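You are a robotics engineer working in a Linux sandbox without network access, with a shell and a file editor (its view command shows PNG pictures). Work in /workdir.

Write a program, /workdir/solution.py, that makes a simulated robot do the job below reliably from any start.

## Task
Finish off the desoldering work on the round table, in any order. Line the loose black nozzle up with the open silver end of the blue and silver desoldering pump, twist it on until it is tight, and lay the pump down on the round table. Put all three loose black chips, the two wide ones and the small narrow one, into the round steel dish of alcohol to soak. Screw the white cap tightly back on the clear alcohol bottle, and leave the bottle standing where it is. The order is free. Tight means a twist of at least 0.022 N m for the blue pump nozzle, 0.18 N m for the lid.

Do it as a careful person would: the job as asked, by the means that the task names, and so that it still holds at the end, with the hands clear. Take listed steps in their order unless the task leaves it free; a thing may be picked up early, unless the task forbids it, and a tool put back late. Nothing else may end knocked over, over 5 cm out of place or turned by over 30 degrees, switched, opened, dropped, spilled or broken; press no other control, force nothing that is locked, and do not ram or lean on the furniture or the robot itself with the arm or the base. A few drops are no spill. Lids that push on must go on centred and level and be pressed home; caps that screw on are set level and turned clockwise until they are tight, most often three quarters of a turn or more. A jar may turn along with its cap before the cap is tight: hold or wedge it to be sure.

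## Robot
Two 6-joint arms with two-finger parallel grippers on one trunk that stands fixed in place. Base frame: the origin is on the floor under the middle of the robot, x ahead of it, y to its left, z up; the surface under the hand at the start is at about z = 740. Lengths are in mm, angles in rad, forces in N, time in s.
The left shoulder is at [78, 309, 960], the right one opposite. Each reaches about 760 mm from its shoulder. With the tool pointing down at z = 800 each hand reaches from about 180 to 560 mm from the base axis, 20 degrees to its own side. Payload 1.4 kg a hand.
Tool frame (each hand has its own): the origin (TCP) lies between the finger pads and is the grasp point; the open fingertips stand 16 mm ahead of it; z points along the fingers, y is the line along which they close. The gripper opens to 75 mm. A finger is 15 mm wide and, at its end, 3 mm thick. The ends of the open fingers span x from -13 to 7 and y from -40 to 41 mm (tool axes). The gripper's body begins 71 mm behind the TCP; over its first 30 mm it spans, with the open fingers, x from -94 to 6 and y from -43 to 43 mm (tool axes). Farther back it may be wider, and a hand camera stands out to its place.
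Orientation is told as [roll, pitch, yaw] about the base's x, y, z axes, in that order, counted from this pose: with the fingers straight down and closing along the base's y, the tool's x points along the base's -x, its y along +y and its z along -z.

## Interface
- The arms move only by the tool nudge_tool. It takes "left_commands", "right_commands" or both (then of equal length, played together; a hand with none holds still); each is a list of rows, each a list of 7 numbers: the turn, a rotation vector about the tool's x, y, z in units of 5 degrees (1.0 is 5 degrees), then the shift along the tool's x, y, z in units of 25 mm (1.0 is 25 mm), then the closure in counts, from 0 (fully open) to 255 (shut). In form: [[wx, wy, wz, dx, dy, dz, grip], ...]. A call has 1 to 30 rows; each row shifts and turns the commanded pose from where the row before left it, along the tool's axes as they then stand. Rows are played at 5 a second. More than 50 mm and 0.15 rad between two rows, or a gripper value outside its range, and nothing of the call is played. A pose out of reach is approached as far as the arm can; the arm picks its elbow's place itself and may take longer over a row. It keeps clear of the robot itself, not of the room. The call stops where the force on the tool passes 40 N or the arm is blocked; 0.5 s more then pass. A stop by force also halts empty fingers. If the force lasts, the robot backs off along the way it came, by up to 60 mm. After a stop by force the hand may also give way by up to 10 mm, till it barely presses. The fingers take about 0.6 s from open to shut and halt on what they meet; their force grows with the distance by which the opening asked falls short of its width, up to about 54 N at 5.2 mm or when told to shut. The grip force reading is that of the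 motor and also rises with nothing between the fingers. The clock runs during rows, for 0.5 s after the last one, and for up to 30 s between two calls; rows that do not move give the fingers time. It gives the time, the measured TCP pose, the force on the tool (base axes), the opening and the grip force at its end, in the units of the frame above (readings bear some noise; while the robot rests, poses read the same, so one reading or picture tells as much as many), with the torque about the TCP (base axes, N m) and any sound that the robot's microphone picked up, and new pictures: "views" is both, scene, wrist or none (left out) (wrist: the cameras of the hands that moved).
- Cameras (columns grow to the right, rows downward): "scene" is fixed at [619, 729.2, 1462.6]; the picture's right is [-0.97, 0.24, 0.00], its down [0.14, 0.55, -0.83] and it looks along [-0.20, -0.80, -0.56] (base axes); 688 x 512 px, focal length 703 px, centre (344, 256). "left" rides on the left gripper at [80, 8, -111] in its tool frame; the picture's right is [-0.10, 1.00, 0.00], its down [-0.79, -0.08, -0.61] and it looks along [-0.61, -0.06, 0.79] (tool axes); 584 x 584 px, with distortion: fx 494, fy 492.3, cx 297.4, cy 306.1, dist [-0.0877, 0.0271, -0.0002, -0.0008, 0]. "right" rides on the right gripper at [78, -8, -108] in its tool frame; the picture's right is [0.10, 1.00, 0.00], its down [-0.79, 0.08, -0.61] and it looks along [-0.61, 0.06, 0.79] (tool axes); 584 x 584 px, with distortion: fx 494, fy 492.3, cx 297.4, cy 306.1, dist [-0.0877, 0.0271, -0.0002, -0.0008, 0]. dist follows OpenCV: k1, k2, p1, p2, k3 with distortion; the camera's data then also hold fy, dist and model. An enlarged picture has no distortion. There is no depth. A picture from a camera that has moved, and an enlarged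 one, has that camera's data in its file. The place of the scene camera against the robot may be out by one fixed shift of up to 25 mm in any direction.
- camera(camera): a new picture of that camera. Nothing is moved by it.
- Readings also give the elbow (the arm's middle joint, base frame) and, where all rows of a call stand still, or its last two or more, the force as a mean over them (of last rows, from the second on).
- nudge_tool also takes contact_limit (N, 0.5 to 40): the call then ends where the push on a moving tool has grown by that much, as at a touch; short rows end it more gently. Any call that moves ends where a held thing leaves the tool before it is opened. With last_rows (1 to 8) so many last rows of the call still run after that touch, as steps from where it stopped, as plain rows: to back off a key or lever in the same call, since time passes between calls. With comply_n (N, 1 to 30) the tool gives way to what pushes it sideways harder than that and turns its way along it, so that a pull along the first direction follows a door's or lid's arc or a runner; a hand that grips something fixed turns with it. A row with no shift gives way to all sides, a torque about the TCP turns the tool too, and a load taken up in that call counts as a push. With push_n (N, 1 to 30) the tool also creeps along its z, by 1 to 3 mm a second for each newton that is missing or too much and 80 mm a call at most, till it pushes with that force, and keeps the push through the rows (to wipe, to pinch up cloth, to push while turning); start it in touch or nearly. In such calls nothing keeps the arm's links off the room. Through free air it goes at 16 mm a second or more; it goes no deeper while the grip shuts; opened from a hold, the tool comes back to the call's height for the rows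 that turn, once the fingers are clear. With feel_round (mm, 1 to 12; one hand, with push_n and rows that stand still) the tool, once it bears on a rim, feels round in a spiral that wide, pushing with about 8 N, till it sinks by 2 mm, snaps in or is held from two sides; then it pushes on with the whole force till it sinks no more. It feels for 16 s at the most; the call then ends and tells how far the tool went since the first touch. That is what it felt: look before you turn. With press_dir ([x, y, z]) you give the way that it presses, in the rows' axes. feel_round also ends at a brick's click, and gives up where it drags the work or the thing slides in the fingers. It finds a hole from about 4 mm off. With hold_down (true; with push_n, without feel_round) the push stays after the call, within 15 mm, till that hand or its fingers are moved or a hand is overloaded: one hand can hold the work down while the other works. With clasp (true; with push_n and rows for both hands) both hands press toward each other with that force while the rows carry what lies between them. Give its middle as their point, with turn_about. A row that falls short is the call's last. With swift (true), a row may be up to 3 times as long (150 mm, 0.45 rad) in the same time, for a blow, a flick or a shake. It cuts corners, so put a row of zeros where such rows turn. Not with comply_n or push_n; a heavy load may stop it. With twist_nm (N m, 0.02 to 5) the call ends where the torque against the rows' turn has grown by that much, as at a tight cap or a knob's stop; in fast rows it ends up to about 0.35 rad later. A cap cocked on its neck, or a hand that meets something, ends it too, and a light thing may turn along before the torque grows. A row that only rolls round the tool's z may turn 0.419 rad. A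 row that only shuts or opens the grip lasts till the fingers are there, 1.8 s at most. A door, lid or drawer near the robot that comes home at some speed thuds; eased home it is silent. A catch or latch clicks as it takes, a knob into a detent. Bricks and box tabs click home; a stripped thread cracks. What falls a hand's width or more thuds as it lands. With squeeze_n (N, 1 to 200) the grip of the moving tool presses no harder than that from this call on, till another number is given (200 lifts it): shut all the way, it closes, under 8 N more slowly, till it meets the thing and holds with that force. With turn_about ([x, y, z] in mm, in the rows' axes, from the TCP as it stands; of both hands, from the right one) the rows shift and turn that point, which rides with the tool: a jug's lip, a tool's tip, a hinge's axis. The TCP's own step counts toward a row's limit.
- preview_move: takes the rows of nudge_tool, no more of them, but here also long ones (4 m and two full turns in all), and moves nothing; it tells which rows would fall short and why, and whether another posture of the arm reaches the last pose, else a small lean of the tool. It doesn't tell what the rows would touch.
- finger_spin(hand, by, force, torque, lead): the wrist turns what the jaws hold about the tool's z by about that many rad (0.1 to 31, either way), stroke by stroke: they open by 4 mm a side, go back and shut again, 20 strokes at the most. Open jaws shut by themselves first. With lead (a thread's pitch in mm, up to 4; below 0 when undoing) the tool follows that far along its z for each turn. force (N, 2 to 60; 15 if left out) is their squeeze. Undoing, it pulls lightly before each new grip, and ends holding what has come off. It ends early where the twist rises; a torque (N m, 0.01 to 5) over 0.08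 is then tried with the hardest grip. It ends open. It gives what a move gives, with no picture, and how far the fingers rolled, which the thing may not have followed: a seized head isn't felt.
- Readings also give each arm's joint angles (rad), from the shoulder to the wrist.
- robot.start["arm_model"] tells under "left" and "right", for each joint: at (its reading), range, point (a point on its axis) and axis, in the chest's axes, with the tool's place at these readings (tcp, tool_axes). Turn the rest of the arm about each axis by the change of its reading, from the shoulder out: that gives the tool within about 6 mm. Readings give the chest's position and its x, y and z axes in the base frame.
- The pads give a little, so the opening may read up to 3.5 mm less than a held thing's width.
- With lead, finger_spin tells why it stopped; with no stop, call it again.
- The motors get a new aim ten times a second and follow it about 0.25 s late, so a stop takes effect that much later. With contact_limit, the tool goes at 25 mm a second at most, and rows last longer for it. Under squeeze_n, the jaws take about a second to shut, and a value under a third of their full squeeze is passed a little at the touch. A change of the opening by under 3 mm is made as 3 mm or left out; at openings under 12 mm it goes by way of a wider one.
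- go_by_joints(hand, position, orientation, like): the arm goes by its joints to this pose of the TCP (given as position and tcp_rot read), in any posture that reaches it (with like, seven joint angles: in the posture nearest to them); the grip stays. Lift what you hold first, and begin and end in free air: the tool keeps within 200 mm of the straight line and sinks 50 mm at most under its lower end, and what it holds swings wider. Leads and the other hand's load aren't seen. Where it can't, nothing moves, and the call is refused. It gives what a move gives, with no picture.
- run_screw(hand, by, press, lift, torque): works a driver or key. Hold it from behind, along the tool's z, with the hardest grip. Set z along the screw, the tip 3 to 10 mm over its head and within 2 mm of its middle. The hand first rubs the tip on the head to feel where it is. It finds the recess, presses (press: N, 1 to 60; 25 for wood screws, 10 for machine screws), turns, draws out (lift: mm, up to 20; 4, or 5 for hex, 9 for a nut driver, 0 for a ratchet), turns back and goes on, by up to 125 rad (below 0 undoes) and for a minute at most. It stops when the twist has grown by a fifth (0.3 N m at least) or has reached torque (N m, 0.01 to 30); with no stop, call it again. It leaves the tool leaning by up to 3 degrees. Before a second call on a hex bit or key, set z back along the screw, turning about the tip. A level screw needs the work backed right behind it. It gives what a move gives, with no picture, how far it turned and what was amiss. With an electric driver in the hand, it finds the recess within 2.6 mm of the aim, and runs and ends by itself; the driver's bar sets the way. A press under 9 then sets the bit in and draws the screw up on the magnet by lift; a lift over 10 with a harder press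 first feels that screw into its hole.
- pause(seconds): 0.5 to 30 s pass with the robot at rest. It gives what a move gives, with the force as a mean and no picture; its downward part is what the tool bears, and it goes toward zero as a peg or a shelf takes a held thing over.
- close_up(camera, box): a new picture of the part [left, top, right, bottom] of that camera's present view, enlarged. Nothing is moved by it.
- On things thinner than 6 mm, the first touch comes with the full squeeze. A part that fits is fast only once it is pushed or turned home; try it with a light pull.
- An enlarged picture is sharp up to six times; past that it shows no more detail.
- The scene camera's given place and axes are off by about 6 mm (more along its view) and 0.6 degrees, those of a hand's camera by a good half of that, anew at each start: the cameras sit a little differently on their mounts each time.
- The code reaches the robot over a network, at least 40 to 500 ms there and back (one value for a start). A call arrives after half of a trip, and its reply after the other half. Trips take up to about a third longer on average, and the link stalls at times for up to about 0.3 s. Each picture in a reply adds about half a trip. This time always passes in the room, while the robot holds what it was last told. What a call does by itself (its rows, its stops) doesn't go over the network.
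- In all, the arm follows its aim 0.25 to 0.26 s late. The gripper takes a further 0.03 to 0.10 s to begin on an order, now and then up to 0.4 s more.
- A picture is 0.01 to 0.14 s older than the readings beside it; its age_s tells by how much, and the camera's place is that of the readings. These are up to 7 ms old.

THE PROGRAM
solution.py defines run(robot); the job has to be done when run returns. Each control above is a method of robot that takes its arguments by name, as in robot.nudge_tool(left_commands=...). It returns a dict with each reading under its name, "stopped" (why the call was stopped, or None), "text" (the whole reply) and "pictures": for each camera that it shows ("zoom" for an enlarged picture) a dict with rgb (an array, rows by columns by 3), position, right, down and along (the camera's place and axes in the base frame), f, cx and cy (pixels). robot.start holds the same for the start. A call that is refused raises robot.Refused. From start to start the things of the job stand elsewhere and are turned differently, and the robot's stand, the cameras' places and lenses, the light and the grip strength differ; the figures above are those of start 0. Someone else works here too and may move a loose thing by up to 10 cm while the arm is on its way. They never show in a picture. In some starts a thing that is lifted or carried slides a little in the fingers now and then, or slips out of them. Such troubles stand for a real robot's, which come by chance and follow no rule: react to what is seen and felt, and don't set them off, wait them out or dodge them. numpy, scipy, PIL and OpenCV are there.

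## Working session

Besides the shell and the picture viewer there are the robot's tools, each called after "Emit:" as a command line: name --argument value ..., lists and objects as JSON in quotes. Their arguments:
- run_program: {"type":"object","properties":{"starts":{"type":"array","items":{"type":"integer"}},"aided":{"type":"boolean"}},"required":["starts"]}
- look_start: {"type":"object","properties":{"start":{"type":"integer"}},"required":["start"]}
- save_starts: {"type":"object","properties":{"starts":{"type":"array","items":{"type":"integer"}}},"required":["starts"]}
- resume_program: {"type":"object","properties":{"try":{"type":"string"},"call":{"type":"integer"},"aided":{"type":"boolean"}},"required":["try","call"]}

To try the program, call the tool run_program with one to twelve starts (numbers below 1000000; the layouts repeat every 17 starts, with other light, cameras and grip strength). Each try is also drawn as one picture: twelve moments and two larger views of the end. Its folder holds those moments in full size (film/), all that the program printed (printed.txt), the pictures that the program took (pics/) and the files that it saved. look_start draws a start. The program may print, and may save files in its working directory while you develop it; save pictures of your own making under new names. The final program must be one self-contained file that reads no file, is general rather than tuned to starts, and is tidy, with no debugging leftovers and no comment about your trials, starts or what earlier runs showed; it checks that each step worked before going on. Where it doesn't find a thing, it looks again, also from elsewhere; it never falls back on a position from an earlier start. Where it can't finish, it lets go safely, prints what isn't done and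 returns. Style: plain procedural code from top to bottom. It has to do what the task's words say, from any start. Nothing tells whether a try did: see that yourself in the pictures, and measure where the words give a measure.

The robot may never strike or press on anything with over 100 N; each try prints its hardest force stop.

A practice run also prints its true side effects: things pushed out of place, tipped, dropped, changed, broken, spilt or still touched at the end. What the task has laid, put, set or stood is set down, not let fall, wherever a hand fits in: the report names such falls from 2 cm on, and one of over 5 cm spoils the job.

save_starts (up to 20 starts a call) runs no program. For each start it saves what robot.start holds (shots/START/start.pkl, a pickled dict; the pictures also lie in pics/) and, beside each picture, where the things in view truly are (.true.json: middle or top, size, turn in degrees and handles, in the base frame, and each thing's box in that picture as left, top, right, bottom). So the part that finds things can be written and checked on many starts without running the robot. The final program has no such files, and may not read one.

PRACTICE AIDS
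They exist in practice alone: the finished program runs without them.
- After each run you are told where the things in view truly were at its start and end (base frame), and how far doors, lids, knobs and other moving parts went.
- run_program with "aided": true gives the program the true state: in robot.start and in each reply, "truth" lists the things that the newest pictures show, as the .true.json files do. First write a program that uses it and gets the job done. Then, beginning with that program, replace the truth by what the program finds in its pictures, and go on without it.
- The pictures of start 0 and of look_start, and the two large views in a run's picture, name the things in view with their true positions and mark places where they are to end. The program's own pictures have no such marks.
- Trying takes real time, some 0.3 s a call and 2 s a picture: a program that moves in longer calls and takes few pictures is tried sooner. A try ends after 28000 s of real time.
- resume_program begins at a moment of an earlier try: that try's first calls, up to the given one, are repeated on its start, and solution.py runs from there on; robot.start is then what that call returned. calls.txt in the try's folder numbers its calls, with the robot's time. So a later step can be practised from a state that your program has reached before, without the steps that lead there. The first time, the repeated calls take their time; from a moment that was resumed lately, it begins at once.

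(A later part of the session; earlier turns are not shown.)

```bash
cd /workdir; cat dev/p/k_pick.py dev/p/p_run.py
```

```text
# ---------------------------------------------------------------- picking up and setting down

HOVER = 60.0
PLAY = 13.0                        # the fingers come down this much wider than the thing
# For each kind: its width between the fingers, their gap over the table, and their squeeze in N.
GRIPS = {"cap": (27.5, 2.0, 30), "nozzle": (19.7, 0.8, 15), "pump": (19.0, 2.0, 45), "wide chip": (31.0, 0.8, 20),
         "narrow chip": (19.0, 0.8, 20), "fallen cap": (27.5, 2.0, 30), "rolled cap": (27.5, 2.0, 30),
         "fallen nozzle": (19.7, 2.0, 15)}
# The yaws, against a thing's own, at which the fingers can close on it, unless it is round.
SIDES = {"pump": (0.0, np.pi), "fallen nozzle": (0.0, np.pi), "rolled cap": (0.0, np.pi),
         "wide chip": (-np.pi / 2, np.pi / 2, 0.0, np.pi), "narrow chip": (-np.pi / 2, np.pi / 2, 0.0, np.pi)}
CHIP_OUTLINES = {"wide chip": (15.5, -17.5, 11.0), "narrow chip": (9.5, -4.0, 4.0)}    # half length, least and most y
PUMP_GRIP = 28.0                   # the pump is held this far from its middle, clear of its button
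PUMP_HALF = 76.5


def crosswise(thing, way):
    """Whether a way has a chip by its long sides instead of its ends."""
    return thing["kind"] in CHIP_OUTLINES and abs(np.cos(way[1])) > 0.7


def span(thing, way):
    """A thing's width between the fingers."""
    return np.ptp(CHIP_OUTLINES[thing["kind"]][1:]) if crosswise(thing, way) else GRIPS[thing["kind"]][0]


def grasp_pose(thing, way):
    """The tool's pose for holding a thing on the table in a way (hand, yaw against the thing's, lean)."""
    _, yaw, lean = way
    rotation = attitude(thing["yaw"] + yaw, lean)
    point = thing["place"] - (PUMP_GRIP * heading(thing["yaw"]) if thing["kind"] == "pump" else 0)
    if crosswise(thing, way):
        point = point + np.mean(CHIP_OUTLINES[thing["kind"]][1:]) * heading(thing["yaw"] + np.pi / 2)
    position = point - rotation @ [0.5 + np.clip(8 * lean, -5, 5), 0, TIP]
    position[2] = TABLE_Z + GRIPS[thing["kind"]][1] - min((rotation @ [x, 0, TIP])[2] for x in (7, -6))
    return position, rotation


def grasp_cost(thing, way):
    """How awkward a grasp is; infinite if it is out of reach or the hand would touch something."""
    position, rotation = grasp_pose(thing, way)
    q = posture(way[0], position, rotation)
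    if q is None or posture(way[0], position + HOVER * UP, rotation, 0.03) is None:
        return np.inf
    points = placed_at(hand_points(span(thing, way) + PLAY), position, rotation)
    free = room(points, obstacles(thing))
    if free < 1:
        return np.inf
    return 0.25 * max(16 - free, 0) ** 2 + 0.5 * max(8 - clutter_room(points), 0) ** 2 + abs(q[5]) + 10 * max(0.9 - q[2], 0)


def cheapest(thing, ways):
    """Of ways (hand, yaw, lean), which are listed with a cost of their own, the least whole cost and its way."""
    failed = [way for kind, way in state["failed"] if kind == thing["kind"]]
    return min(((cost + grasp_cost(thing, way) + 8 * failed.count(way), way) for cost, way in ways), default=(np.inf, None))


def every_way(thing):
    sides = SIDES.get(thing["kind"], np.arange(8) * np.pi / 4)
    return [(15 * abs(lean - 0.25) + 30 * abs(skew), (hand, side + skew, lean))
            for hand, side, skew, lean in product(HANDS, sides, (0, -0.25, 0.25), (-0.2, 0.0, 0.25, 0.4, 0.55, 0.7))]


def any_yaw(hand, lean):
    return [(0, (hand, yaw, lean)) for yaw in np.arange(24) * np.pi / 12]


def grasp(hand, name, width, squeeze):
    """Shut the fingers on a thing that is so wide."""
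    set_grip(hand, 0, squeeze)
    if abs(opening(hand) - width + 0.8) > 2.7:
        raise Trouble(f"the fingers missed the {name}")


def pick_up(thing, way):
    """Take a thing off the table, looking on the way."""
    hand, _, lean = way
    width, squeeze = span(thing, way), GRIPS[thing["kind"]][2]
    position, rotation = grasp_pose(thing, way)
    state["failed"].append((thing["kind"], way))    # until it has worked
    travel(hand, position + HOVER * UP, rotation)
    set_grip(hand, width + PLAY)
    sight(hand, thing)
    position, rotation = grasp_pose(thing, way)
    line(hand, position + 30 * UP, rotation)
    settle(hand, position + 28 * UP, rotation, 2.5)
    line(hand, position + 7 * UP, rotation, 7)
    if thing["kind"] in SHAPES:
        sight(hand, thing)
    else:
        look(hand)
    position, rotation = grasp_pose(thing, way)
    settle(hand, position + 3 * UP, rotation)
    line(hand, position - 0.6 * UP, rotation, 2, touching=True)    # short moves end a little short
    grasp(hand, thing["kind"], width, squeeze)
    position, rotation = tool_pose(hand)
    position = position + rotation[:, 1] * (rotation[:, 1] @ (grasp_pose(thing, way)[0] - position))
    thing.update(way=way, lean=lean, width=opening(hand), points=(body_points(thing) - position) @ rotation,
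                 foot=(thing["place"] - position) @ rotation, axis=UP @ rotation)
    state["things"] = [other for other in state["things"] if other is not thing]
    arms[hand]["held"] = thing
    line(hand, position + 20 * UP, rotation, 5)
    state["failed"].pop()


def let_go(hand, width):
    arms[hand]["held"] = None
    set_grip(hand, width)


def lower(hand, thing):
    """Carry what a hand holds to where the thing is to lie, and open the fingers there."""
    position, rotation = grasp_pose(thing, thing["way"])
    travel(hand, position + HOVER * UP, rotation)
    look(hand)
    line(hand, position + 10 * UP, rotation, 10)
    settle(hand, position + 6 * UP, rotation, 2.0, 2)
    line(hand, position - 3 * UP, rotation, 2, touching=True)
    check_arrival(hand, position, 8)
    play(hand, [read_joints(hand)], touching=True)    # stop pressing, or the opened hand would spring down
    let_go(hand, thing["width"] + PLAY)
    state["things"].append(thing)


def lift(hand, height):
    position, rotation = tool_pose(hand)
    line(hand, position + height * UP, rotation)


def free_spots(thing):
    """A held thing as it could be set down, with a cost for each place: the free and near ones come first."""
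    options = []
    for place, yaw in product([thing["place"], *table_places(20)], (0, -0.6, 0.6, -1.2, 1.2)):
        there = dict(thing, place=place, yaw=thing["yaw"] + yaw)
        points = placed_at(thing["points"], *grasp_pose(there, thing["way"]))
        free = min(room(points, obstacles()), clutter_room(points), edge_room(points).min() - 15)
        options.append((3 * max(15 - free, 0) + norm(place - thing["place"]) / 20 + 3 * abs(yaw), there))
    return sorted(options, key=lambda option: option[0])


def set_down(hand):
    """Set what a hand holds down on a free part of the table, near where it was taken."""
    thing = arms[hand]["held"]
    lower(hand, min(free_spots(thing)[:150], key=lambda option: option[0] + grasp_cost(option[1], thing["way"]))[1])
    lift(hand, HOVER)


def pick_up_anyhow(thing):
    cost, way = cheapest(thing, every_way(thing))
    if cost == np.inf:
        raise Trouble(f"the {thing['kind']} cannot be reached")
    pick_up(thing, way)
    return way[0]


def best_way(thing, ways):
    """The best of some ways to take a thing.  If none will do where it lies, it is shifted for the next attempt."""
    cost, way = cheapest(thing, ways)
    if cost < np.inf:
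        return way
    hand = pick_up_anyhow(thing)
    for limit, (cost, there) in product((15, 40), free_spots(thing)):
        if cost < 25 and grasp_cost(there, thing["way"]) < limit and any(grasp_cost(there, way) < limit for _, way in ways):
            lower(hand, there)
            lift(hand, HOVER)
            break
    raise Trouble(f"the {thing['kind']} lay where it could not be taken in the right way")


# ---------------------------------------------------------------- standing fallen things up

TIPPING_LEANS = (-0.55, 0.8)       # a hand can lean so far either way with its fingertips on the table
TIPPINGS = {"fallen nozzle": 1, "fallen cap": 2, "rolled cap": 1}    # how often a thing has to be tipped to stand


def plan_tipping(thing):
    """A held thing as it would lie on a free spot at which the hand can lean all the way over."""
    hand, yaw, _ = thing["way"]
    ways = [(hand, yaw, lean) for lean in (*TIPPING_LEANS, 0.0, thing["lean"])]
    points, options = hand_points(thing["width"] + PLAY), []
    for place, roll in product(table_places(25), np.linspace(-1.6, 1.6, 13)):
        if norm((place - arms[hand]["points"][0])[:2]) < 490:
            there = dict(thing, place=place, yaw=bearing(hand, place) + roll - yaw)
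            swept = np.vstack([placed_at(points, *grasp_pose(there, way)) for way in ways])
            free = min(room(swept, obstacles()), clutter_room(swept), edge_room(place) - 18, swept[:, 0].min() - TRUNK_FRONT)
            options.append((free, there))
    for free, there in sorted(options, key=lambda option: -option[0]):
        if free > 5 and all(grasp_cost(there, way) < np.inf for way in ways):
            return there
    raise Trouble(f"there is no room to stand the {thing['kind']} up")


def stand_up(kind):
    """If a thing has fallen over, take it to a free spot, hold it across its rim there and tip it upright."""
    thing = next((thing for thing in state["things"] if thing["kind"] in ("fallen " + kind, "rolled " + kind)), None)
    if thing is None:
        return
    pick_up_anyhow(thing)
    hand, yaw, _ = thing["way"]
    thing = plan_tipping(thing)
    lower(hand, thing)
    leans = TIPPING_LEANS if np.cos(yaw) > 0 else TIPPING_LEANS[::-1]
    (begin, begin_rotation), (end, end_rotation) = (grasp_pose(thing, (hand, yaw, lean)) for lean in leans)
    for _ in range(TIPPINGS[thing["kind"]]):
        lift(hand, 4)
        settle(hand, begin + 4 * UP, begin_rotation)
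        line(hand, begin, begin_rotation, 2, touching=True)
        grasp(hand, thing["kind"], GRIPS[kind][0], GRIPS[kind][2])
        lift(hand, 12)
        settle(hand, end + 12 * UP, end_rotation, 2.0)
        line(hand, end, end_rotation, 2, touching=True)
        set_grip(hand, thing["width"] + PLAY)
    lift(hand, HOVER)
    park(hand)
    set_grip(hand, 75)
    find_things(look_over_table())
    if not on_table(kind):
        raise Trouble(f"the {kind} does not stand")


# ---------------------------------------------------------------- the whole job

ROUNDS = 6                         # how often a step is tried


def clear_hands():
    """Take both hands away, the upper one first, and set down whatever they hold."""
    low_hand, high_hand = sorted(HANDS, key=lambda hand: tool_pose(hand)[0][2])
    for hand in HANDS:
        if arms[hand]["grip"] == 255 and not arms[hand]["held"]:
            set_grip(hand, opening(hand) + 15)
    park(high_hand)
    for hand in (low_hand, high_hand):
        if arms[hand]["held"]:
            set_down(hand)
        park(hand)
        if arms[hand]["grip"]:
            set_grip(hand, 75)


def attempt(name, step):
    """Try a step, beginning with the hands clear and, after any trouble, with a new look over the table."""
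    try:
        if not state["calibrated"]:
            views = survey()
            state["calibrated"] = True
            find_things(views)
        else:
            clear_hands()
            if state["unsure"]:
                find_things(look_over_table())
        state["unsure"] = False
        step()
    except (Trouble, state["robot"].Refused, ValueError, IndexError, cv2.error) as trouble:
        print(f"An attempt to {name} failed: {trouble}.")
        state["unsure"] = True
    return not state["unsure"]


def run(robot):
    state.update(robot=robot, readings=dict(robot.start), calibrated=False, unsure=False, detours=0,
                 sought=list(KINDS), doubted=[], failed=[], carried=[], soaking=np.zeros(len(FLOOR_POINTS), np.float32))
    steps = [("screw the cap on the bottle", close_bottle), ("screw the nozzle on the pump", screw_on_nozzle),
             ("put a wide chip into the dish", soak_wide_chip), ("put a wide chip into the dish", soak_wide_chip),
             ("put the narrow chip into the dish", soak_narrow_chip)]
    for _ in range(ROUNDS):
        steps = [(name, step) for name, step in steps if not attempt(name, step)]
    for _ in range(ROUNDS):
        try:
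            clear_hands()
            break
        except (Trouble, robot.Refused) as trouble:
            print(f"Could not take the hands away: {trouble}.")
    for name, _ in steps:
        print(f"Not done: {name}.")
    if not steps:
        print("All steps are done.")
```

```bash
cd /workdir; ls runs/049_start531/pics | grep png | tr '\n' ' '; echo; ls runs/049_start530/pics | grep png | tr '\n' ' '; cat dev/mont.py
```

```text
000_left.png 000_right.png 000_scene.png 004_scene.png 005_zoom.png 006_zoom.png 008_left.png 011_left.png 013_left.png 016_left.png 018_left.png 022_right.png 025_right.png 027_right.png 030_right.png 032_right.png 039_left.png 040_zoom.png 045_left.png 046_zoom.png 058_left.png 059_zoom.png 060_zoom.png 063_left.png 064_zoom.png 065_zoom.png 072_left.png 073_zoom.png 074_zoom.png 081_left.png 082_zoom.png 083_zoom.png 088_left.png 089_zoom.png 091_zoom.png 105_left.png 106_zoom.png 111_left.png 123_right.png 124_zoom.png 126_right.png 127_zoom.png 134_right.png 135_zoom.png 143_right.png 144_zoom.png 151_right.png 152_zoom.png 160_right.png 161_zoom.png 178_right.png 179_zoom.png 184_right.png 185_zoom.png 198_left.png 203_left.png 218_right.png 230_left.png 232_left.png 234_left.png 236_left.png 238_left.png 242_right.png 244_right.png 246_right.png 248_right.png 250_right.png 253_zoom.png 254_zoom.png 258_right.png 262_right.png 272_left.png 274_left.png 276_left.png 278_left.png 280_left.png 284_right.png 286_right.png 288_right.png 290_right.png 292_right.png 294_zoom.png 295_zoom.png 299_right.png 303_right.png 310_right.png 324_right.png 333_right.png 337_right.png 346_right.png 356_right.png 363_right.png 364_zoom.png 368_right.png 369_zoom.png 382_left.png 386_left.png 400_right.png 412_left.png 414_left.png 416_left.png 418_left.png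 420_left.png 424_right.png 426_right.png 428_right.png 430_right.png 432_right.png 434_zoom.png 435_zoom.png 439_right.png 442_right.png 450_right.png 460_right.png 468_right.png 469_zoom.png 473_right.png 474_zoom.png 487_left.png 491_left.png 504_right.png 505_zoom.png 510_right.png 511_zoom.png 515_right.png 516_zoom.png 519_right.png 520_zoom.png 521_zoom.png 532_right.png 533_zoom.png 540_right.png 541_zoom.png 555_left.png 
000_left.png 000_right.png 000_scene.png 004_scene.png 005_zoom.png 006_zoom.png 008_left.png 011_left.png 013_left.png 016_left.png 018_left.png 022_right.png 025_right.png 027_right.png 030_right.png 032_right.png 038_left.png 039_zoom.png 043_left.png 044_zoom.png 054_left.png 055_zoom.png 056_zoom.png 058_left.png 059_zoom.png 060_zoom.png 068_left.png 069_zoom.png 070_zoom.png 083_left.png 084_zoom.png 088_left.png 096_right.png 097_zoom.png 099_right.png 100_zoom.png 109_right.png 110_zoom.png 119_right.png 120_zoom.png 131_right.png 132_zoom.png 142_right.png 143_zoom.png 163_right.png 164_zoom.png 168_right.png 169_zoom.png 185_left.png 189_left.png 202_right.png 214_left.png 216_left.png 218_left.png 220_left.png 223_left.png 226_right.png 228_right.png 230_right.png 233_right.png 235_right.png 237_zoom.png 238_zoom.png 242_right.png 246_right.png 255_right.png 266_right.png 274_left.png 278_left.png 286_left.png 295_left.png 304_right.png 308_right.png 319_right.png 328_right.png 336_right.png 337_zoom.png 341_right.png 342_zoom.png 356_left.png 360_left.png 375_right.png 376_zoom.png 380_right.png 381_zoom.png 386_right.png 387_zoom.png 390_right.png 391_zoom.png 392_zoom.png 402_right.png 403_zoom.png 411_right.png 412_zoom.png 418_right.png 419_zoom.png 431_left.png import sys,cv2,numpy as np
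# usage: mont.py out cols scale files...
out,cols,sc=sys.argv[1],int(sys.argv[2]),float(sys.argv[3])
ims=[]
for f in sys.argv[4:]:
    im=cv2.imread(f)
    im=cv2.resize(im,None,fx=sc,fy=sc,interpolation=cv2.INTER_AREA if sc<1 else cv2.INTER_CUBIC)
    cv2.putText(im,'/'.join(f.split('/')[-3:]).replace('/pics','')[:-4],(4,14),0,0.45,(0,255,255),1)
    ims.append(im)
h=max(i.shape[0] for i in ims);w=max(i.shape[1] for i in ims)
rows=(len(ims)+cols-1)//cols
M=np.zeros((rows*h,cols*w,3),np.uint8)
for k,i in enumerate(ims):
    M[k//cols*h:k//cols*h+i.shape[0],k%cols*w:k%cols*w+i.shape[1]]=i
cv2.imwrite(out,M)
```

```bash
cd /workdir; R=runs/049_start531/pics; S=runs/049_start530/pics; python3 dev/mont.py /tmp/m.png 4 0.62 $R/198_left.png $R/203_left.png $R/218_right.png $R/232_left.png $R/382_left.png $R/386_left.png $R/400_right.png $R/414_left.png $S/185_left.png $S/189_left.png $S/202_right.png $S/216_left.png; sed -n '185,215p' runs/049_start531/calls.txt | tr '\n' ';'; echo; cat dev/p/y_log.py
```

```text
185 316.9 s nudge_tool;186 317.7 s nudge_tool;187 317.9 s camera;188 320.1 s nudge_tool;189 321.0 s nudge_tool;190 322.7 s nudge_tool;191 323.6 s nudge_tool;192 324.7 s nudge_tool;193 326.4 s nudge_tool;194 330.8 s nudge_tool;195 332.4 s nudge_tool;196 333.7 s nudge_tool;197 337.7 s nudge_tool;198 337.9 s camera;199 341.6 s nudge_tool;200 341.8 s camera;201 344.9 s nudge_tool;202 345.1 s camera;203 349.0 s nudge_tool;204 349.2 s camera;205 351.9 s nudge_tool;206 352.1 s camera;207 358.5 s nudge_tool;208 362.3 s nudge_tool;209 362.5 s camera;210 366.2 s nudge_tool;211 366.4 s camera;212 369.6 s nudge_tool;213 369.7 s camera;214 373.7 s nudge_tool;215 373.8 s camera;


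import os, pickle, time, sys, traceback
np.set_printoptions(precision=1, suppress=True, linewidth=200)
LOG = []; TRACE=open('trace.txt','w'); FITS=[]
def note(*a):
    print(f"[{len(LOG)} {state['readings'].get('time_s')}]",*a,file=TRACE,flush=True)
_call = call
def call(name, **a):
    r = _call(name, **a)
    LOG.append((name, a, {k: v for k, v in r.items() if k != 'pictures'}, r.get('pictures')))
    if r.get('stopped'): note('STOP',r['stopped'][:90])
    for l in r['text'].split('\n'):
        if 'sound' in l or 'hear' in l: note('SOUND',l)
    return r
def dump(extra=None):
    pickle.dump((state['robot'].start, LOG, extra), open('log.pkl', 'wb'))
def tr(*names):
    return [(t['name'][-8:],t.get('centre'),t.get('yaw'),t.get('tilt')) for t in state['readings'].get('truth',[]) if any(t['name'].endswith(n) for n in names)]
def say(tag,hand):
    r=state['readings']; p,R=tool_pose(hand)
    note(tag,p,'F',r[hand+'_force'],r[hand+'_moment'],'w',r[hand+'_grip_width'])
def snap(middle,reach=70): return scene_close_up(np.array(middle,float),reach)
def keep(name='state.pkl'):
    pickle.dump(({k:v for k,v in state.items() if k not in('robot','bare')},arms,state['robot'].start),open(name,'wb'))
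def restore(robot,path):
    st,ar,start=pickle.load(open(path,'rb')); state.update(st); arms.update(ar); state['robot']=robot; state['readings'].update(robot.start)
def short(x):
    if isinstance(x,dict): return (x.get('kind'),short(x.get('place')),short(x.get('yaw')),short(x.get('score'))) if 'kind' in x else 'view'
    if isinstance(x,np.ndarray): return str(np.round(x,2 if np.abs(x).max()<=1 else 1).tolist()).replace(' ','') if x.size<=6 else 'M'
    if isinstance(x,(float,np.floating)): return round(float(x),2)
    if isinstance(x,(list,tuple)): return [short(i) for i in x] if len(x)<5 else '...'
    return x
def watch(name,after=None,args=True):
    f=globals()[name]
    def g(*a,**k):
        try: r=f(*a,**k)
        except Exception as e: note(name,'RAISED',repr(e)[:150]); raise
        more=after(r,*a,**k) if after else ''
        if more!='SKIP': note(name,*(str(short(i)).replace("'",'') for i in (a if args else ())),'->',str(short(r)).replace("'",''),more)
        return r
    globals()[name]=g
def fitlog(r,views,shape,origin,axis,spread,*a,**k):
    FITS.append((len(LOG),[{k:v for k,v in w.items() if k not in('tone','free','points','pixels')} for w in views],shape,origin,axis,spread,r)); return f'{shape[0]} d={short(r[0]-origin)}'
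watch('fit_round',fitlog,False)
watch('find',lambda r,*a,**k:'',False); watch('refine_flat',lambda r,v,t,*a,**k:f"d={short(r['place']-t['place'])} dyaw={r['yaw']-t['yaw']:.2f}" if len(v)==1 else 'SKIP',False); watch('best_way'); watch('plan_tipping',args=False); watch('stand_up'); watch('fit_nozzle',args=False); watch('plan_meeting'); watch('set_down'); watch('stroke_range')
watch('pick_up',lambda r,t,w:f"w={t['width']} foot={short(t['foot'])}")
watch('twist',lambda r,h,*a,**k:f"{short(list(a[3:]))} F={state['readings'][h+'_force']} Mz={state['readings'][h+'_moment'][2]} off={short(foot_of(h,a[0])-a[1])} yaw={yaw_of(h):.2f} {tr('nozzle','g pump') if a[0]['lean']<.3 else tr('lid','bottle')}" if len(a)>4 else 'SKIP',False)
watch('seat_cap',lambda r,h,c,b,*a:short(foot_of(h,c)-b['place']),False); watch('start_thread',args=False); watch('plan_release',args=False)
watch('plan_tightening',lambda r,b:short([r[0],r[1],r[2]['lean'],r[3:]]),False)
watch('check_left_in_dish',lambda r,*a:tr('chip','dish'),False); watch('wait_aside',lambda r,h,*a:short(tool_pose(h)[0]),False)
_look=look
def look(hand):
    v=_look(hand)
    if 'points' not in v: note('unregistered',hand)
    return v
_hand_view=hand_view
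_play=play
def play(hand,path,touching=False,**o):
    if 'twist_nm' in o and 'truth' in state['robot'].start: o['views']='wrist'
    return _play(hand,path,touching,**o)
_find_all=find_all
def find_all(views):
    _find_all(views)
    if not os.path.exists('state.pkl'): keep()
_run=run
def run(robot):
    try: _run(robot)
    except Exception: note(traceback.format_exc()); raise
    finally: dump(FITS)
_line=line
def line(hand,position,rotation=None,step=15.0,touching=False):
    before=tool_pose(hand)[0]
    _line(hand,position,rotation,step,touching)
    if touching:
        h=arms[hand]['held']; R=tool_pose(hand)[1]
        note('touch',hand,h and h['kind'],'from',short(before-position),'miss',short(tool_pose(hand)[0]-position),'foot',h and short(foot_of(hand,h)),'F',state['readings'][hand+'_force'])
```

View /tmp/m.png

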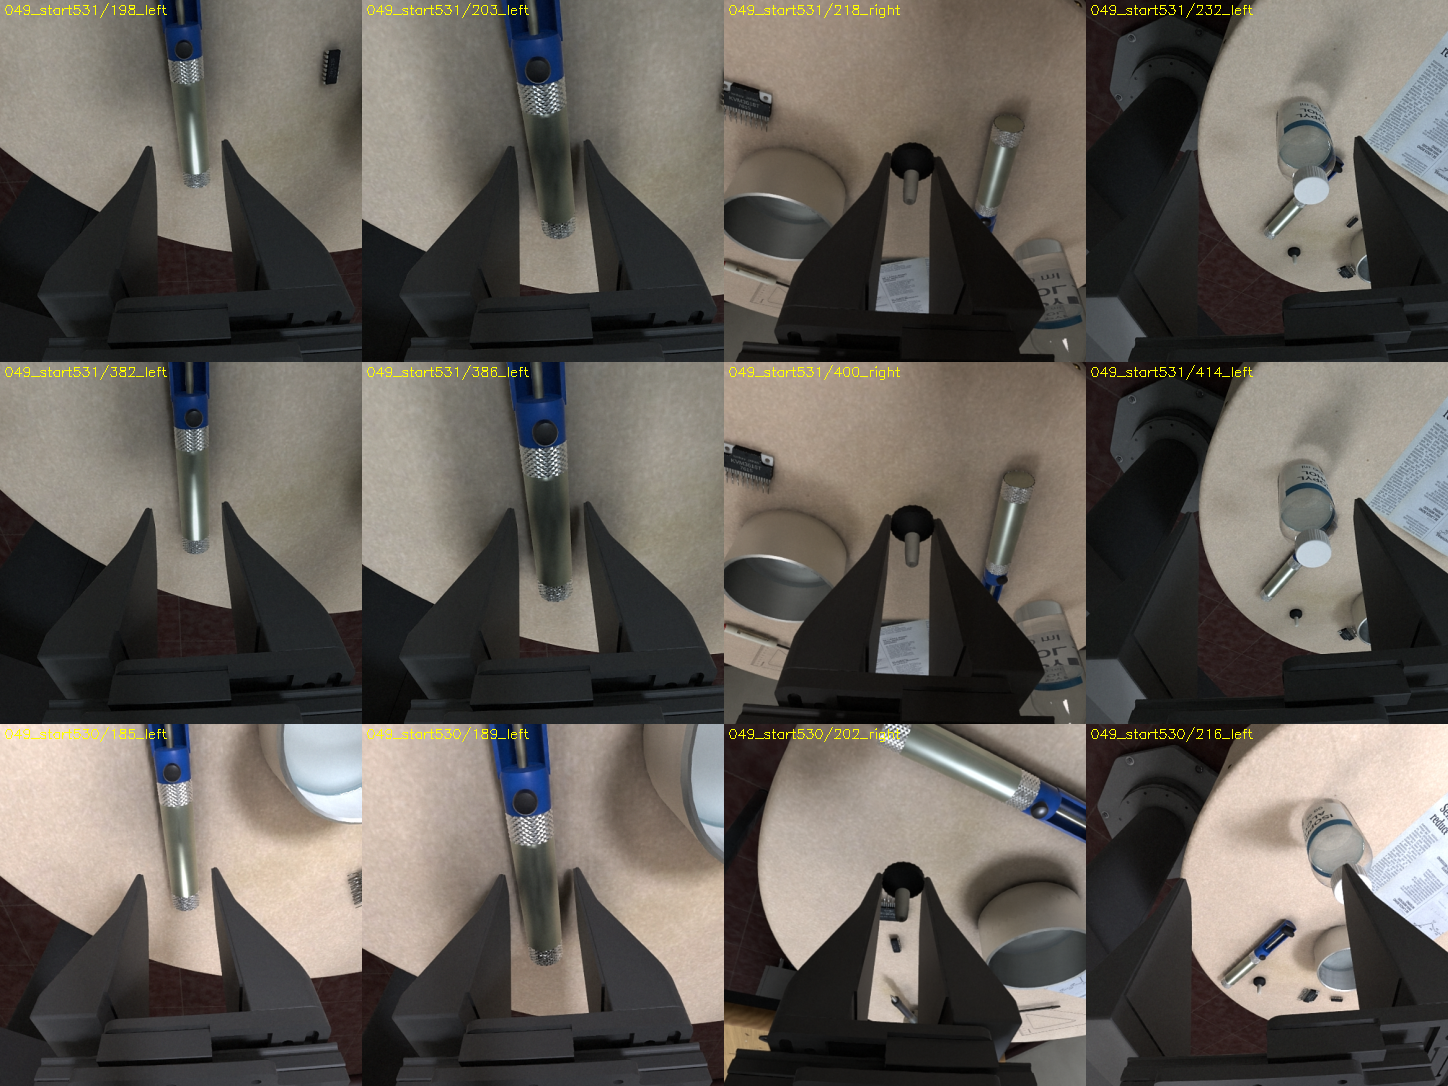

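```bash
cd /workdir; python3 dev/mont.py /tmp/m.png 2 1.0 runs/049_start530/pics/328_right.png runs/049_start531/pics/460_right.png
```

```text
(no output)
```

View /tmp/m.png

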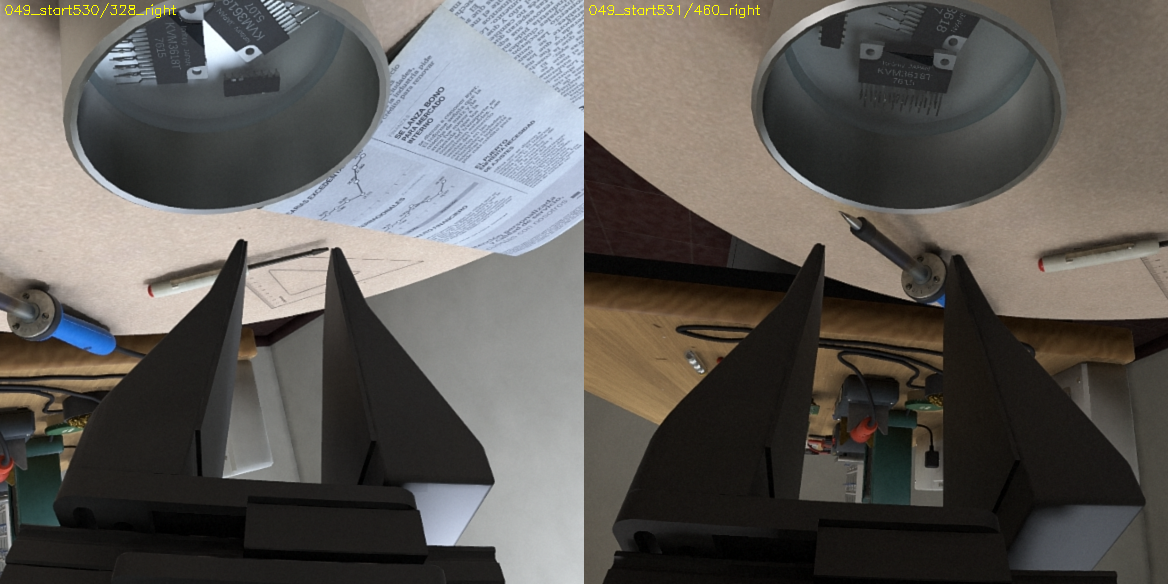

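Emit:
run_program --starts '[534,535,536,537,538,539,540,541,542,543,544,545]'

```text
start 534: the program ran to its end; ended at 703 s after 333 calls; force stops 0; side effects: none; picture: runs/050_start534/film.png
truly, at the start (base frame, mm): alcohol bottle middle [490.0, 130.0, 806.0], turned 3.0 degrees; salvaged KVM3618T driver chip middle [451.0, -67.0, 742.0], turned 90.0 degrees; wash dish middle [520.0, -107.0, 763.0], turned -140.0 degrees; salvaged KVM3618 driver chip middle [507.0, -225.0, 742.0], turned -158.0 degrees; logic chip middle [413.0, -110.0, 743.0], turned 36.0 degrees; blue desoldering pump middle [419.0, 21.0, 750.0], turned -52.0 degrees; round table top [566.0, 0.0, 740.0], turned -45.0 degrees; blue pump nozzle middle [368.0, -85.0, 753.0], turned -45.0 degrees; blue pump release button middle [430.0, 30.0, 761.0], slid to -0.0 (shut 0.0, open 2.0); lid middle [325.0, 71.0, 748.0], turned -45.0 degrees; blue pump plunger middle [469.0, 60.0, 753.0], slid to -0.0 (shut 0.0, open 26.0)
truly, at the end (base frame, mm): alcohol bottle middle [490.0, 127.0, 806.0], turned 2.0 degrees; salvaged KVM3618T driver chip middle [519.0, -93.0, 749.0], turned -169.0 degrees; wash dish middle [520.0, -107.0, 763.0], turned -140.0 degrees; logic chip middle [545.0, -96.0, 747.0], turned 98.0 degrees; blue desoldering pump middle [423.0, 19.0, 750.0], turned -49.0 degrees; round table top [566.0, 0.0, 740.0], turned -45.0 degrees
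truly, parts that move: blue pump release button slides from 0 (shut) to 2 (open) mm: -0 at the start, -0 to -0 on the way, -0 at the end; blue pump plunger slides from 0 (shut) to 26 (open) mm: -0 at the start, -0 to -0 on the way, -0 at the end
All steps are done.

start 535: the program ran to its end; ended at 621 s after 353 calls; force stops 0; side effects: none; picture: runs/050_start535/film.png
truly, at the start (base frame, mm): alcohol bottle middle [512.0, 117.0, 806.0], turned 123.0 degrees; salvaged KVM3618T driver chip middle [529.0, -233.0, 742.0], turned -76.0 degrees; wash dish middle [587.0, -134.0, 763.0], turned -45.0 degrees; salvaged KVM3618 driver chip middle [582.0, -293.0, 742.0], turned 19.0 degrees; logic chip middle [499.0, -122.0, 743.0], turned -137.0 degrees; blue desoldering pump middle [454.0, -14.0, 750.0], turned -52.0 degrees; round table top [601.0, -35.0, 740.0], turned -45.0 degrees; blue pump nozzle middle [403.0, -120.0, 753.0], turned -45.0 degrees; blue pump release button middle [466.0, -6.0, 761.0], slid to -0.0 (shut 0.0, open 2.0); lid middle [361.0, 35.0, 748.0], turned -45.0 degrees; blue pump plunger middle [505.0, 24.0, 753.0], slid to -0.0 (shut 0.0, open 26.0)
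truly, at the end (base frame, mm): alcohol bottle middle [511.0, 115.0, 806.0], turned 122.0 degrees; wash dish middle [587.0, -134.0, 763.0], turned -45.0 degrees; salvaged KVM3618 driver chip middle [600.0, -142.0, 749.0], turned 63.0 degrees; logic chip middle [576.0, -141.0, 753.0], turned -69.0 degrees; blue desoldering pump middle [457.0, -14.0, 750.0], turned -52.0 degrees; round table top [601.0, -35.0, 740.0], turned -45.0 degrees
truly, parts that move: blue pump release button slides from 0 (shut) to 2 (open) mm: -0 at the start, -0 to -0 on the way, -0 at the end; blue pump plunger slides from 0 (shut) to 26 (open) mm: -0 at the start, -0 to -0 on the way, -0 at the end; green pump plunger slides from 0 (shut) to 26 (open) mm: -0 at the start, -0 to -0 on the way, -0 at the end
All steps are done.

start 536: the program ran to its end; ended at 592 s after 314 calls; force stops 0; side effects: none; picture: runs/050_start536/film.png
truly, at the start (base frame, mm): alcohol bottle middle [422.0, 192.0, 806.0], turned -84.0 degrees; salvaged KVM3618T driver chip middle [390.0, -36.0, 742.0], turned 1.0 degrees; wash dish middle [516.0, -63.0, 763.0], turned -45.0 degrees; salvaged KVM3618 driver chip middle [375.0, -106.0, 742.0], turned -79.0 degrees; logic chip middle [448.0, -23.0, 743.0], turned 6.0 degrees; blue desoldering pump middle [384.0, 56.0, 750.0], turned -52.0 degrees; round table top [530.0, 36.0, 740.0], turned -45.0 degrees; blue pump nozzle middle [332.0, -49.0, 753.0], turned -45.0 degrees; blue pump release button middle [395.0, 65.0, 761.0], slid to -0.0 (shut 0.0, open 2.0); lid middle [290.0, 106.0, 748.0], turned -45.0 degrees; blue pump plunger middle [434.0, 95.0, 753.0], slid to -0.0 (shut 0.0, open 26.0); blue soldering iron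 middle [624.0, -161.0, 755.0], turned -97.0 degrees; white pocket screwdriver middle [650.0, -39.0, 746.0], turned 174.0 degrees
truly, at the end (base frame, mm): alcohol bottle middle [423.0, 192.0, 806.0], turned -89.0 degrees; salvaged KVM3618T driver chip middle [532.0, -78.0, 746.0], turned 48.0 degrees; wash dish middle [516.0, -63.0, 763.0], turned -45.0 degrees; salvaged KVM3618 driver chip middle [506.0, -53.0, 746.0], turned -92.0 degrees; logic chip middle [536.0, -45.0, 747.0], turned -36.0 degrees; blue desoldering pump middle [385.0, 56.0, 750.0], turned -54.0 degrees; round table top [530.0, 36.0, 740.0], turned -45.0 degrees; lid middle [423.0, 192.0, 868.0], turned 31.0 degrees
truly, parts that move: blue pump release button slides from 0 (shut) to 2 (open) mm: -0 at the start, -0 to -0 on the way, -0 at the end; blue pump plunger slides from 0 (shut) to 26 (open) mm: -0 at the start, -0 to -0 on the way, -0 at the end; green pump plunger slides from 0 (shut) to 26 (open) mm: -0 at the start, -0 to -0 on the way, -0 at the end
All steps are done.

start 537: the program ran to its end; ended at 596 s after 333 calls; force stops 0; side effects: none; picture: runs/050_start537/film.png
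truly, at the start (base frame, mm): alcohol bottle middle [464.0, 187.0, 806.0], turned 113.0 degrees; salvaged KVM3618T driver chip middle [459.0, -117.0, 742.0], turned 94.0 degrees; wash dish middle [542.0, -50.0, 763.0], turned 130.0 degrees; salvaged KVM3618 driver chip middle [511.0, -172.0, 742.0], turned 9.0 degrees; logic chip middle [476.0, -22.0, 743.0], turned 21.0 degrees; blue desoldering pump middle [454.0, 56.0, 750.0], turned -52.0 degrees; round table top [601.0, 36.0, 740.0], turned -45.0 degrees; blue pump nozzle middle [403.0, -49.0, 753.0], turned -45.0 degrees; lid middle [361.0, 106.0, 748.0], turned -45.0 degrees; blue pump release button middle [466.0, 65.0, 761.0], slid to -0.0 (shut 0.0, open 2.0); blue pump plunger middle [505.0, 95.0, 753.0], slid to -0.0 (shut 0.0, open 26.0)
truly, at the end (base frame, mm): alcohol bottle middle [465.0, 189.0, 806.0], turned 112.0 degrees; wash dish middle [542.0, -50.0, 763.0], turned 130.0 degrees; blue desoldering pump middle [455.0, 57.0, 750.0], turned -51.0 degrees; round table top [601.0, 36.0, 740.0], turned -45.0 degrees
truly, parts that move: blue pump release button slides from 0 (shut) to 2 (open) mm: -0 at the start, -0 to -0 on the way, -0 at the end; blue pump plunger slides from 0 (shut) to 26 (open) mm: -0 at the start, -0 to -0 on the way, -0 at the end
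All steps are done.

start 538: the program ran to its end; ended at 596 s after 344 calls; force stops 0; side effects: none; picture: runs/050_start538/film.png
truly, at the start (base frame, mm): alcohol bottle middle [385.0, 107.0, 806.0], turned -52.0 degrees; salvaged KVM3618T driver chip middle [419.0, -53.0, 742.0], turned 50.0 degrees; wash dish middle [504.0, -76.0, 763.0], turned -157.0 degrees; salvaged KVM3618 driver chip middle [401.0, -125.0, 742.0], turned -158.0 degrees; logic chip middle [334.0, -51.0, 743.0], turned -13.0 degrees; blue desoldering pump middle [419.0, 21.0, 750.0], turned -52.0 degrees; round table top [566.0, 0.0, 740.0], turned -45.0 degrees; blue pump nozzle middle [368.0, -85.0, 753.0], turned -45.0 degrees; lid middle [325.0, 71.0, 748.0], turned -45.0 degrees; blue pump release button middle [430.0, 30.0, 761.0], slid to -0.0 (shut 0.0, open 2.0); blue pump plunger middle [469.0, 60.0, 753.0], slid to -0.0 (shut 0.0, open 26.0); blue soldering iron middle [659.0, -197.0, 755.0], turned -97.0 degrees; white pocket screwdriver middle [686.0, -75.0, 746.0], turned 174.0 degrees
truly, at the end (base frame, mm): alcohol bottle middle [385.0, 105.0, 806.0], turned -53.0 degrees; salvaged KVM3618T driver chip middle [508.0, -94.0, 746.0], turned 15.0 degrees; wash dish middle [504.0, -76.0, 763.0], turned -157.0 degrees; salvaged KVM3618 driver chip middle [502.0, -61.0, 746.0], turned -165.0 degrees; logic chip middle [537.0, -69.0, 748.0], turned -81.0 degrees; blue desoldering pump middle [468.0, 96.0, 750.0], turned 14.0 degrees; round table top [566.0, 0.0, 740.0], turned -45.0 degrees
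truly, parts that move: blue pump release button slides from 0 (shut) to 2 (open) mm: -0 at the start, -0 to -0 on the way, -0 at the end; blue pump plunger slides from 0 (shut) to 26 (open) mm: -0 at the start, -0 to -0 on the way, -0 at the end
All steps are done.

start 539: the program ran to its end; ended at 590 s after 324 calls; force stops 0; side effects: none; picture: runs/050_start539/film.png
truly, at the start (base frame, mm): alcohol bottle middle [473.0, 158.0, 806.0], turned -89.0 degrees; salvaged KVM3618T driver chip middle [423.0, -198.0, 742.0], turned -39.0 degrees; wash dish middle [490.0, -101.0, 763.0], turned 24.0 degrees; salvaged KVM3618 driver chip middle [452.0, -245.0, 742.0], turned -88.0 degrees; logic chip middle [385.0, -139.0, 743.0], turned 55.0 degrees; blue desoldering pump middle [384.0, -14.0, 750.0], turned -52.0 degrees; round table top [530.0, -35.0, 740.0], turned -45.0 degrees; blue pump nozzle middle [332.0, -120.0, 753.0], turned -45.0 degrees; blue pump release button middle [395.0, -6.0, 761.0], slid to -0.0 (shut 0.0, open 2.0); lid middle [290.0, 35.0, 748.0], turned -45.0 degrees; blue pump plunger middle [434.0, 24.0, 753.0], slid to -0.0 (shut 0.0, open 26.0); blue soldering iron middle [624.0, -232.0, 755.0], turned -97.0 degrees; white pocket screwdriver middle [650.0, -110.0, 746.0], turned 174.0 degrees
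truly, at the end (base frame, mm): alcohol bottle middle [471.0, 152.0, 806.0], turned -89.0 degrees; salvaged KVM3618T driver chip middle [477.0, -88.0, 746.0], turned -129.0 degrees; wash dish middle [490.0, -101.0, 763.0], turned 24.0 degrees; logic chip middle [472.0, -117.0, 747.0], turned 116.0 degrees; blue desoldering pump middle [389.0, -17.0, 750.0], turned -50.0 degrees; round table top [530.0, -35.0, 740.0], turned -45.0 degrees
truly, parts that move: blue pump release button slides from 0 (shut) to 2 (open) mm: -0 at the start, -0 to -0 on the way, -0 at the end; blue pump plunger slides from 0 (shut) to 26 (open) mm: -0 at the start, -0 to -0 on the way, -0 at the end
All steps are done.

start 540: the program ran to its end; ended at 617 s after 344 calls; force stops 0; side effects: none; picture: runs/050_start540/film.png
truly, at the start (base frame, mm): alcohol bottle middle [496.0, 276.0, 806.0], turned 62.0 degrees; salvaged KVM3618T driver chip middle [509.0, 40.0, 742.0], turned -158.0 degrees; wash dish middle [552.0, -28.0, 763.0], turned -45.0 degrees; salvaged KVM3618 driver chip middle [502.0, -129.0, 742.0], turned 48.0 degrees; logic chip middle [512.0, -86.0, 743.0], turned -45.0 degrees; blue desoldering pump middle [419.0, 92.0, 750.0], turned -52.0 degrees; round table top [566.0, 71.0, 740.0], turned -45.0 degrees; blue pump nozzle middle [368.0, -14.0, 753.0], turned -45.0 degrees; lid middle [325.0, 141.0, 748.0], turned -45.0 degrees; blue pump release button middle [430.0, 100.0, 761.0], slid to -0.0 (shut 0.0, open 2.0); blue pump plunger middle [469.0, 130.0, 753.0], slid to -0.0 (shut 0.0, open 26.0)
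truly, at the end (base frame, mm): alcohol bottle middle [496.0, 274.0, 806.0], turned 62.0 degrees; wash dish middle [552.0, -28.0, 763.0], turned -45.0 degrees; salvaged KVM3618 driver chip middle [557.0, -13.0, 748.0], turned 76.0 degrees; blue desoldering pump middle [419.0, 92.0, 750.0], turned -54.0 degrees; lid middle [496.0, 274.0, 868.0], turned -2.0 degrees
truly, parts that move: blue pump release button slides from 0 (shut) to 2 (open) mm: -0 at the start, -0 to -0 on the way, -0 at the end; blue pump plunger slides from 0 (shut) to 26 (open) mm: -0 at the start, -0 to -0 on the way, -0 at the end; green pump plunger slides from 0 (shut) to 26 (open) mm: -0 at the start, -0 to -0 on the way, -0 at the end; green pump release button slides from 0 (shut) to 2 (open) mm: -0 at the start, -0 to -0 on the way, -0 at the end
All steps are done.

start 541: the program ran to its end; ended at 617 s after 312 calls; force stops 0; side effects: none; picture: runs/050_start541/film.png
truly, at the start (base frame, mm): alcohol bottle middle [359.0, 146.0, 806.0], turned 79.0 degrees; salvaged KVM3618T driver chip middle [448.0, -232.0, 742.0], turned 119.0 degrees; wash dish middle [481.0, -99.0, 763.0], turned -45.0 degrees; salvaged KVM3618 driver chip middle [365.0, -86.0, 742.0], turned 135.0 degrees; logic chip middle [417.0, -20.0, 743.0], turned -144.0 degrees; blue desoldering pump middle [348.0, 21.0, 750.0], turned -52.0 degrees; round table top [495.0, 0.0, 740.0], turned -45.0 degrees; lid middle [255.0, 71.0, 748.0], turned -45.0 degrees; blue pump release button middle [360.0, 30.0, 761.0], slid to -0.0 (shut 0.0, open 2.0); blue pump plunger middle [399.0, 60.0, 753.0], slid to -0.0 (shut 0.0, open 26.0); blue pump nozzle middle [297.0, -85.0, 753.0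], turned -45.0 degrees; newspaper middle [586.0, 100.0, 744.0], its own corners [[427.0, 76.0, 740.0], [454.0, 46.0, 740.0], [652.0, 227.0, 740.0], [626.0, 256.0, 740.0]], 57% lying open; blue soldering iron middle [588.0, -197.0, 755.0], turned -97.0 degrees; white pocket screwdriver middle [615.0, -75.0, 746.0], turned 174.0 degrees
truly, at the end (base frame, mm): alcohol bottle middle [360.0, 144.0, 806.0], turned 78.0 degrees; wash dish middle [481.0, -99.0, 763.0], turned -45.0 degrees; salvaged KVM3618 driver chip middle [493.0, -116.0, 746.0], turned -151.0 degrees; logic chip middle [458.0, -111.0, 747.0], turned 131.0 degrees; blue desoldering pump middle [346.0, 20.0, 750.0], turned -52.0 degrees; round table top [495.0, 0.0, 740.0], turned -45.0 degrees; lid middle [360.0, 144.0, 868.0], turned 42.0 degrees
truly, parts that move: blue pump release button slides from 0 (shut) to 2 (open) mm: -0 at the start, -0 to -0 on the way, -0 at the end; blue pump plunger slides from 0 (shut) to 26 (open) mm: -0 at the start, -0 to -0 on the way, -0 at the end; green pump plunger slides from 0 (shut) to 26 (open) mm: -0 at the start, -0 to -0 on the way, -0 at the end; green pump release button slides from 0 (shut) to 2 (open) mm: -0 at the start, -0 to -0 on the way, -0 at the end
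All steps are done.

start 542: the program ran to its end; ended at 590 s after 327 calls; force stops 0; side effects: none; picture: runs/050_start542/film.png
truly, at the start (base frame, mm): alcohol bottle middle [429.0, 79.0, 806.0], turned -91.0 degrees; salvaged KVM3618T driver chip middle [509.0, -164.0, 742.0], turned 127.0 degrees; wash dish middle [574.0, -100.0, 763.0], turned -127.0 degrees; salvaged KVM3618 driver chip middle [554.0, -282.0, 742.0], turned -151.0 degrees; logic chip middle [485.0, -115.0, 743.0], turned 151.0 degrees; blue desoldering pump middle [454.0, -14.0, 750.0], turned -52.0 degrees; round table top [601.0, -35.0, 740.0], turned -45.0 degrees; blue pump nozzle middle [403.0, -120.0, 753.0], turned -45.0 degrees; lid middle [361.0, 35.0, 748.0], turned -45.0 degrees; blue pump plunger middle [505.0, 24.0, 753.0], slid to -0.0 (shut 0.0, open 26.0)
truly, at the end (base frame, mm): alcohol bottle middle [428.0, 77.0, 806.0], turned -97.0 degrees; wash dish middle [575.0, -100.0, 763.0], turned -127.0 degrees; logic chip middle [597.0, -87.0, 750.0], turned 26.0 degrees; blue desoldering pump middle [461.0, -10.0, 750.0], turned -53.0 degrees; round table top [601.0, -35.0, 740.0], turned -45.0 degrees
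truly, parts that move: blue pump plunger slides from 0 (shut) to 26 (open) mm: -0 at the start, -0 to -0 on the way, -0 at the end; blue pump release button slides from 0 (shut) to 2 (open) mm: -0 at the start, -0 to -0 on the way, -0 at the end; green pump plunger slides from 0 (shut) to 26 (open) mm: -0 at the start, -0 to -0 on the way, -0 at the end
All steps are done.

start 543: the program ran to its end; ended at 664 s after 351 calls; force stops 0; side effects: none; picture: runs/050_start543/film.png
truly, at the start (base frame, mm): alcohol bottle middle [486.0, 133.0, 806.0], turned 60.0 degrees; salvaged KVM3618T driver chip middle [589.0, -140.0, 742.0], turned -146.0 degrees; wash dish middle [513.0, -82.0, 763.0], turned 52.0 degrees; salvaged KVM3618 driver chip middle [538.0, -263.0, 742.0], turned -148.0 degrees; logic chip middle [467.0, -138.0, 743.0], turned -41.0 degrees; blue desoldering pump middle [454.0, -14.0, 750.0], turned -52.0 degrees; round table top [601.0, -35.0, 740.0], turned -45.0 degrees; blue pump nozzle middle [403.0, -120.0, 753.0], turned -45.0 degrees; lid middle [361.0, 35.0, 748.0], turned -45.0 degrees; blue pump release button middle [466.0, -5.0, 761.0], slid to -0.0 (shut 0.0, open 2.0); blue pump plunger middle [505.0, 25.0, 753.0], slid to -0.0 (shut 0.0, open 26.0)
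truly, at the end (base frame, mm): alcohol bottle middle [486.0, 129.0, 806.0], turned 60.0 degrees; wash dish middle [513.0, -82.0, 763.0], turned 52.0 degrees; logic chip middle [495.0, -93.0, 747.0], turned -54.0 degrees; blue desoldering pump middle [453.0, -12.0, 750.0], turned -58.0 degrees; round table top [601.0, -35.0, 740.0], turned -45.0 degrees
truly, parts that move: blue pump release button slides from 0 (shut) to 2 (open) mm: -0 at the start, -0 to -0 on the way, -0 at the end; blue pump plunger slides from 0 (shut) to 26 (open) mm: -0 at the start, -0 to -0 on the way, -0 at the end; green pump plunger slides from 0 (shut) to 26 (open) mm: -0 at the start, -0 to -0 on the way, -0 at the end
All steps are done.

start 544: the program ran to its end; ended at 690 s after 341 calls; force stops 0; side effects: none; picture: runs/050_start544/film.png
truly, at the start (base frame, mm): alcohol bottle middle [421.0, 126.0, 806.0], turned 173.0 degrees; salvaged KVM3618T driver chip middle [370.0, -169.0, 742.0], turned -114.0 degrees; wash dish middle [484.0, -107.0, 763.0], turned 86.0 degrees; salvaged KVM3618 driver chip middle [461.0, -256.0, 742.0], turned -111.0 degrees; logic chip middle [423.0, -49.0, 743.0], turned 89.0 degrees; blue desoldering pump middle [384.0, -14.0, 750.0], turned -52.0 degrees; round table top [530.0, -35.0, 740.0], turned -45.0 degrees; blue pump nozzle middle [332.0, -120.0, 753.0], turned -45.0 degrees; blue pump release button middle [395.0, -5.0, 761.0], slid to -0.0 (shut 0.0, open 2.0); lid middle [290.0, 35.0, 748.0], turned -45.0 degrees; blue pump plunger middle [434.0, 24.0, 753.0], slid to -0.0 (shut 0.0, open 26.0); blue soldering iron middle [624.0, -232.0, 755.0], turned -97.0 degrees; white pocket screwdriver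 middle [650.0, -110.0, 746.0], turned 174.0 degrees
truly, at the end (base frame, mm): alcohol bottle middle [420.0, 119.0, 806.0], turned 174.0 degrees; salvaged KVM3618T driver chip middle [480.0, -91.0, 746.0], turned -160.0 degrees; wash dish middle [484.0, -107.0, 763.0], turned 86.0 degrees; logic chip middle [459.0, -107.0, 747.0], turned 94.0 degrees; blue desoldering pump middle [382.0, -12.0, 750.0], turned -53.0 degrees; round table top [530.0, -35.0, 740.0], turned -45.0 degrees
truly, parts that move: blue pump release button slides from 0 (shut) to 2 (open) mm: -0 at the start, -0 to -0 on the way, -0 at the end; blue pump plunger slides from 0 (shut) to 26 (open) mm: -0 at the start, -0 to -0 on the way, -0 at the end; green pump plunger slides from 0 (shut) to 26 (open) mm: -0 at the start, -0 to -0 on the way, -0 at the end
All steps are done.

start 545: the program ran to its end; ended at 709 s after 344 calls; force stops 0; side effects: none; picture: runs/050_start545/film.png
truly, at the start (base frame, mm): alcohol bottle middle [423.0, 144.0, 806.0], turned -93.0 degrees; salvaged KVM3618T driver chip middle [436.0, -72.0, 742.0], turned 137.0 degrees; wash dish middle [523.0, -94.0, 763.0], turned 147.0 degrees; salvaged KVM3618 driver chip middle [546.0, -265.0, 742.0], turned 69.0 degrees; logic chip middle [513.0, -216.0, 743.0], turned -60.0 degrees; blue desoldering pump middle [419.0, 21.0, 750.0], turned -52.0 degrees; round table top [566.0, 0.0, 740.0], turned -45.0 degrees; blue pump nozzle middle [368.0, -85.0, 753.0], turned -45.0 degrees; blue pump release button middle [430.0, 30.0, 761.0], slid to -0.0 (shut 0.0, open 2.0); lid middle [325.0, 71.0, 748.0], turned -45.0 degrees; blue pump plunger middle [469.0, 60.0, 753.0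], slid to -0.0 (shut 0.0, open 26.0)
truly, at the end (base frame, mm): alcohol bottle middle [423.0, 143.0, 806.0], turned -91.0 degrees; salvaged KVM3618T driver chip middle [520.0, -80.0, 748.0], turned -170.0 degrees; wash dish middle [523.0, -94.0, 763.0], turned 147.0 degrees; blue desoldering pump middle [421.0, 20.0, 750.0], turned -51.0 degrees; round table top [566.0, 0.0, 740.0], turned -45.0 degrees
truly, parts that move: blue pump release button slides from 0 (shut) to 2 (open) mm: -0 at the start, -0 to -0 on the way, -0 at the end; blue pump plunger slides from 0 (shut) to 26 (open) mm: -0 at the start, -0 to -0 on the way, -0 at the end
All steps are done.
```

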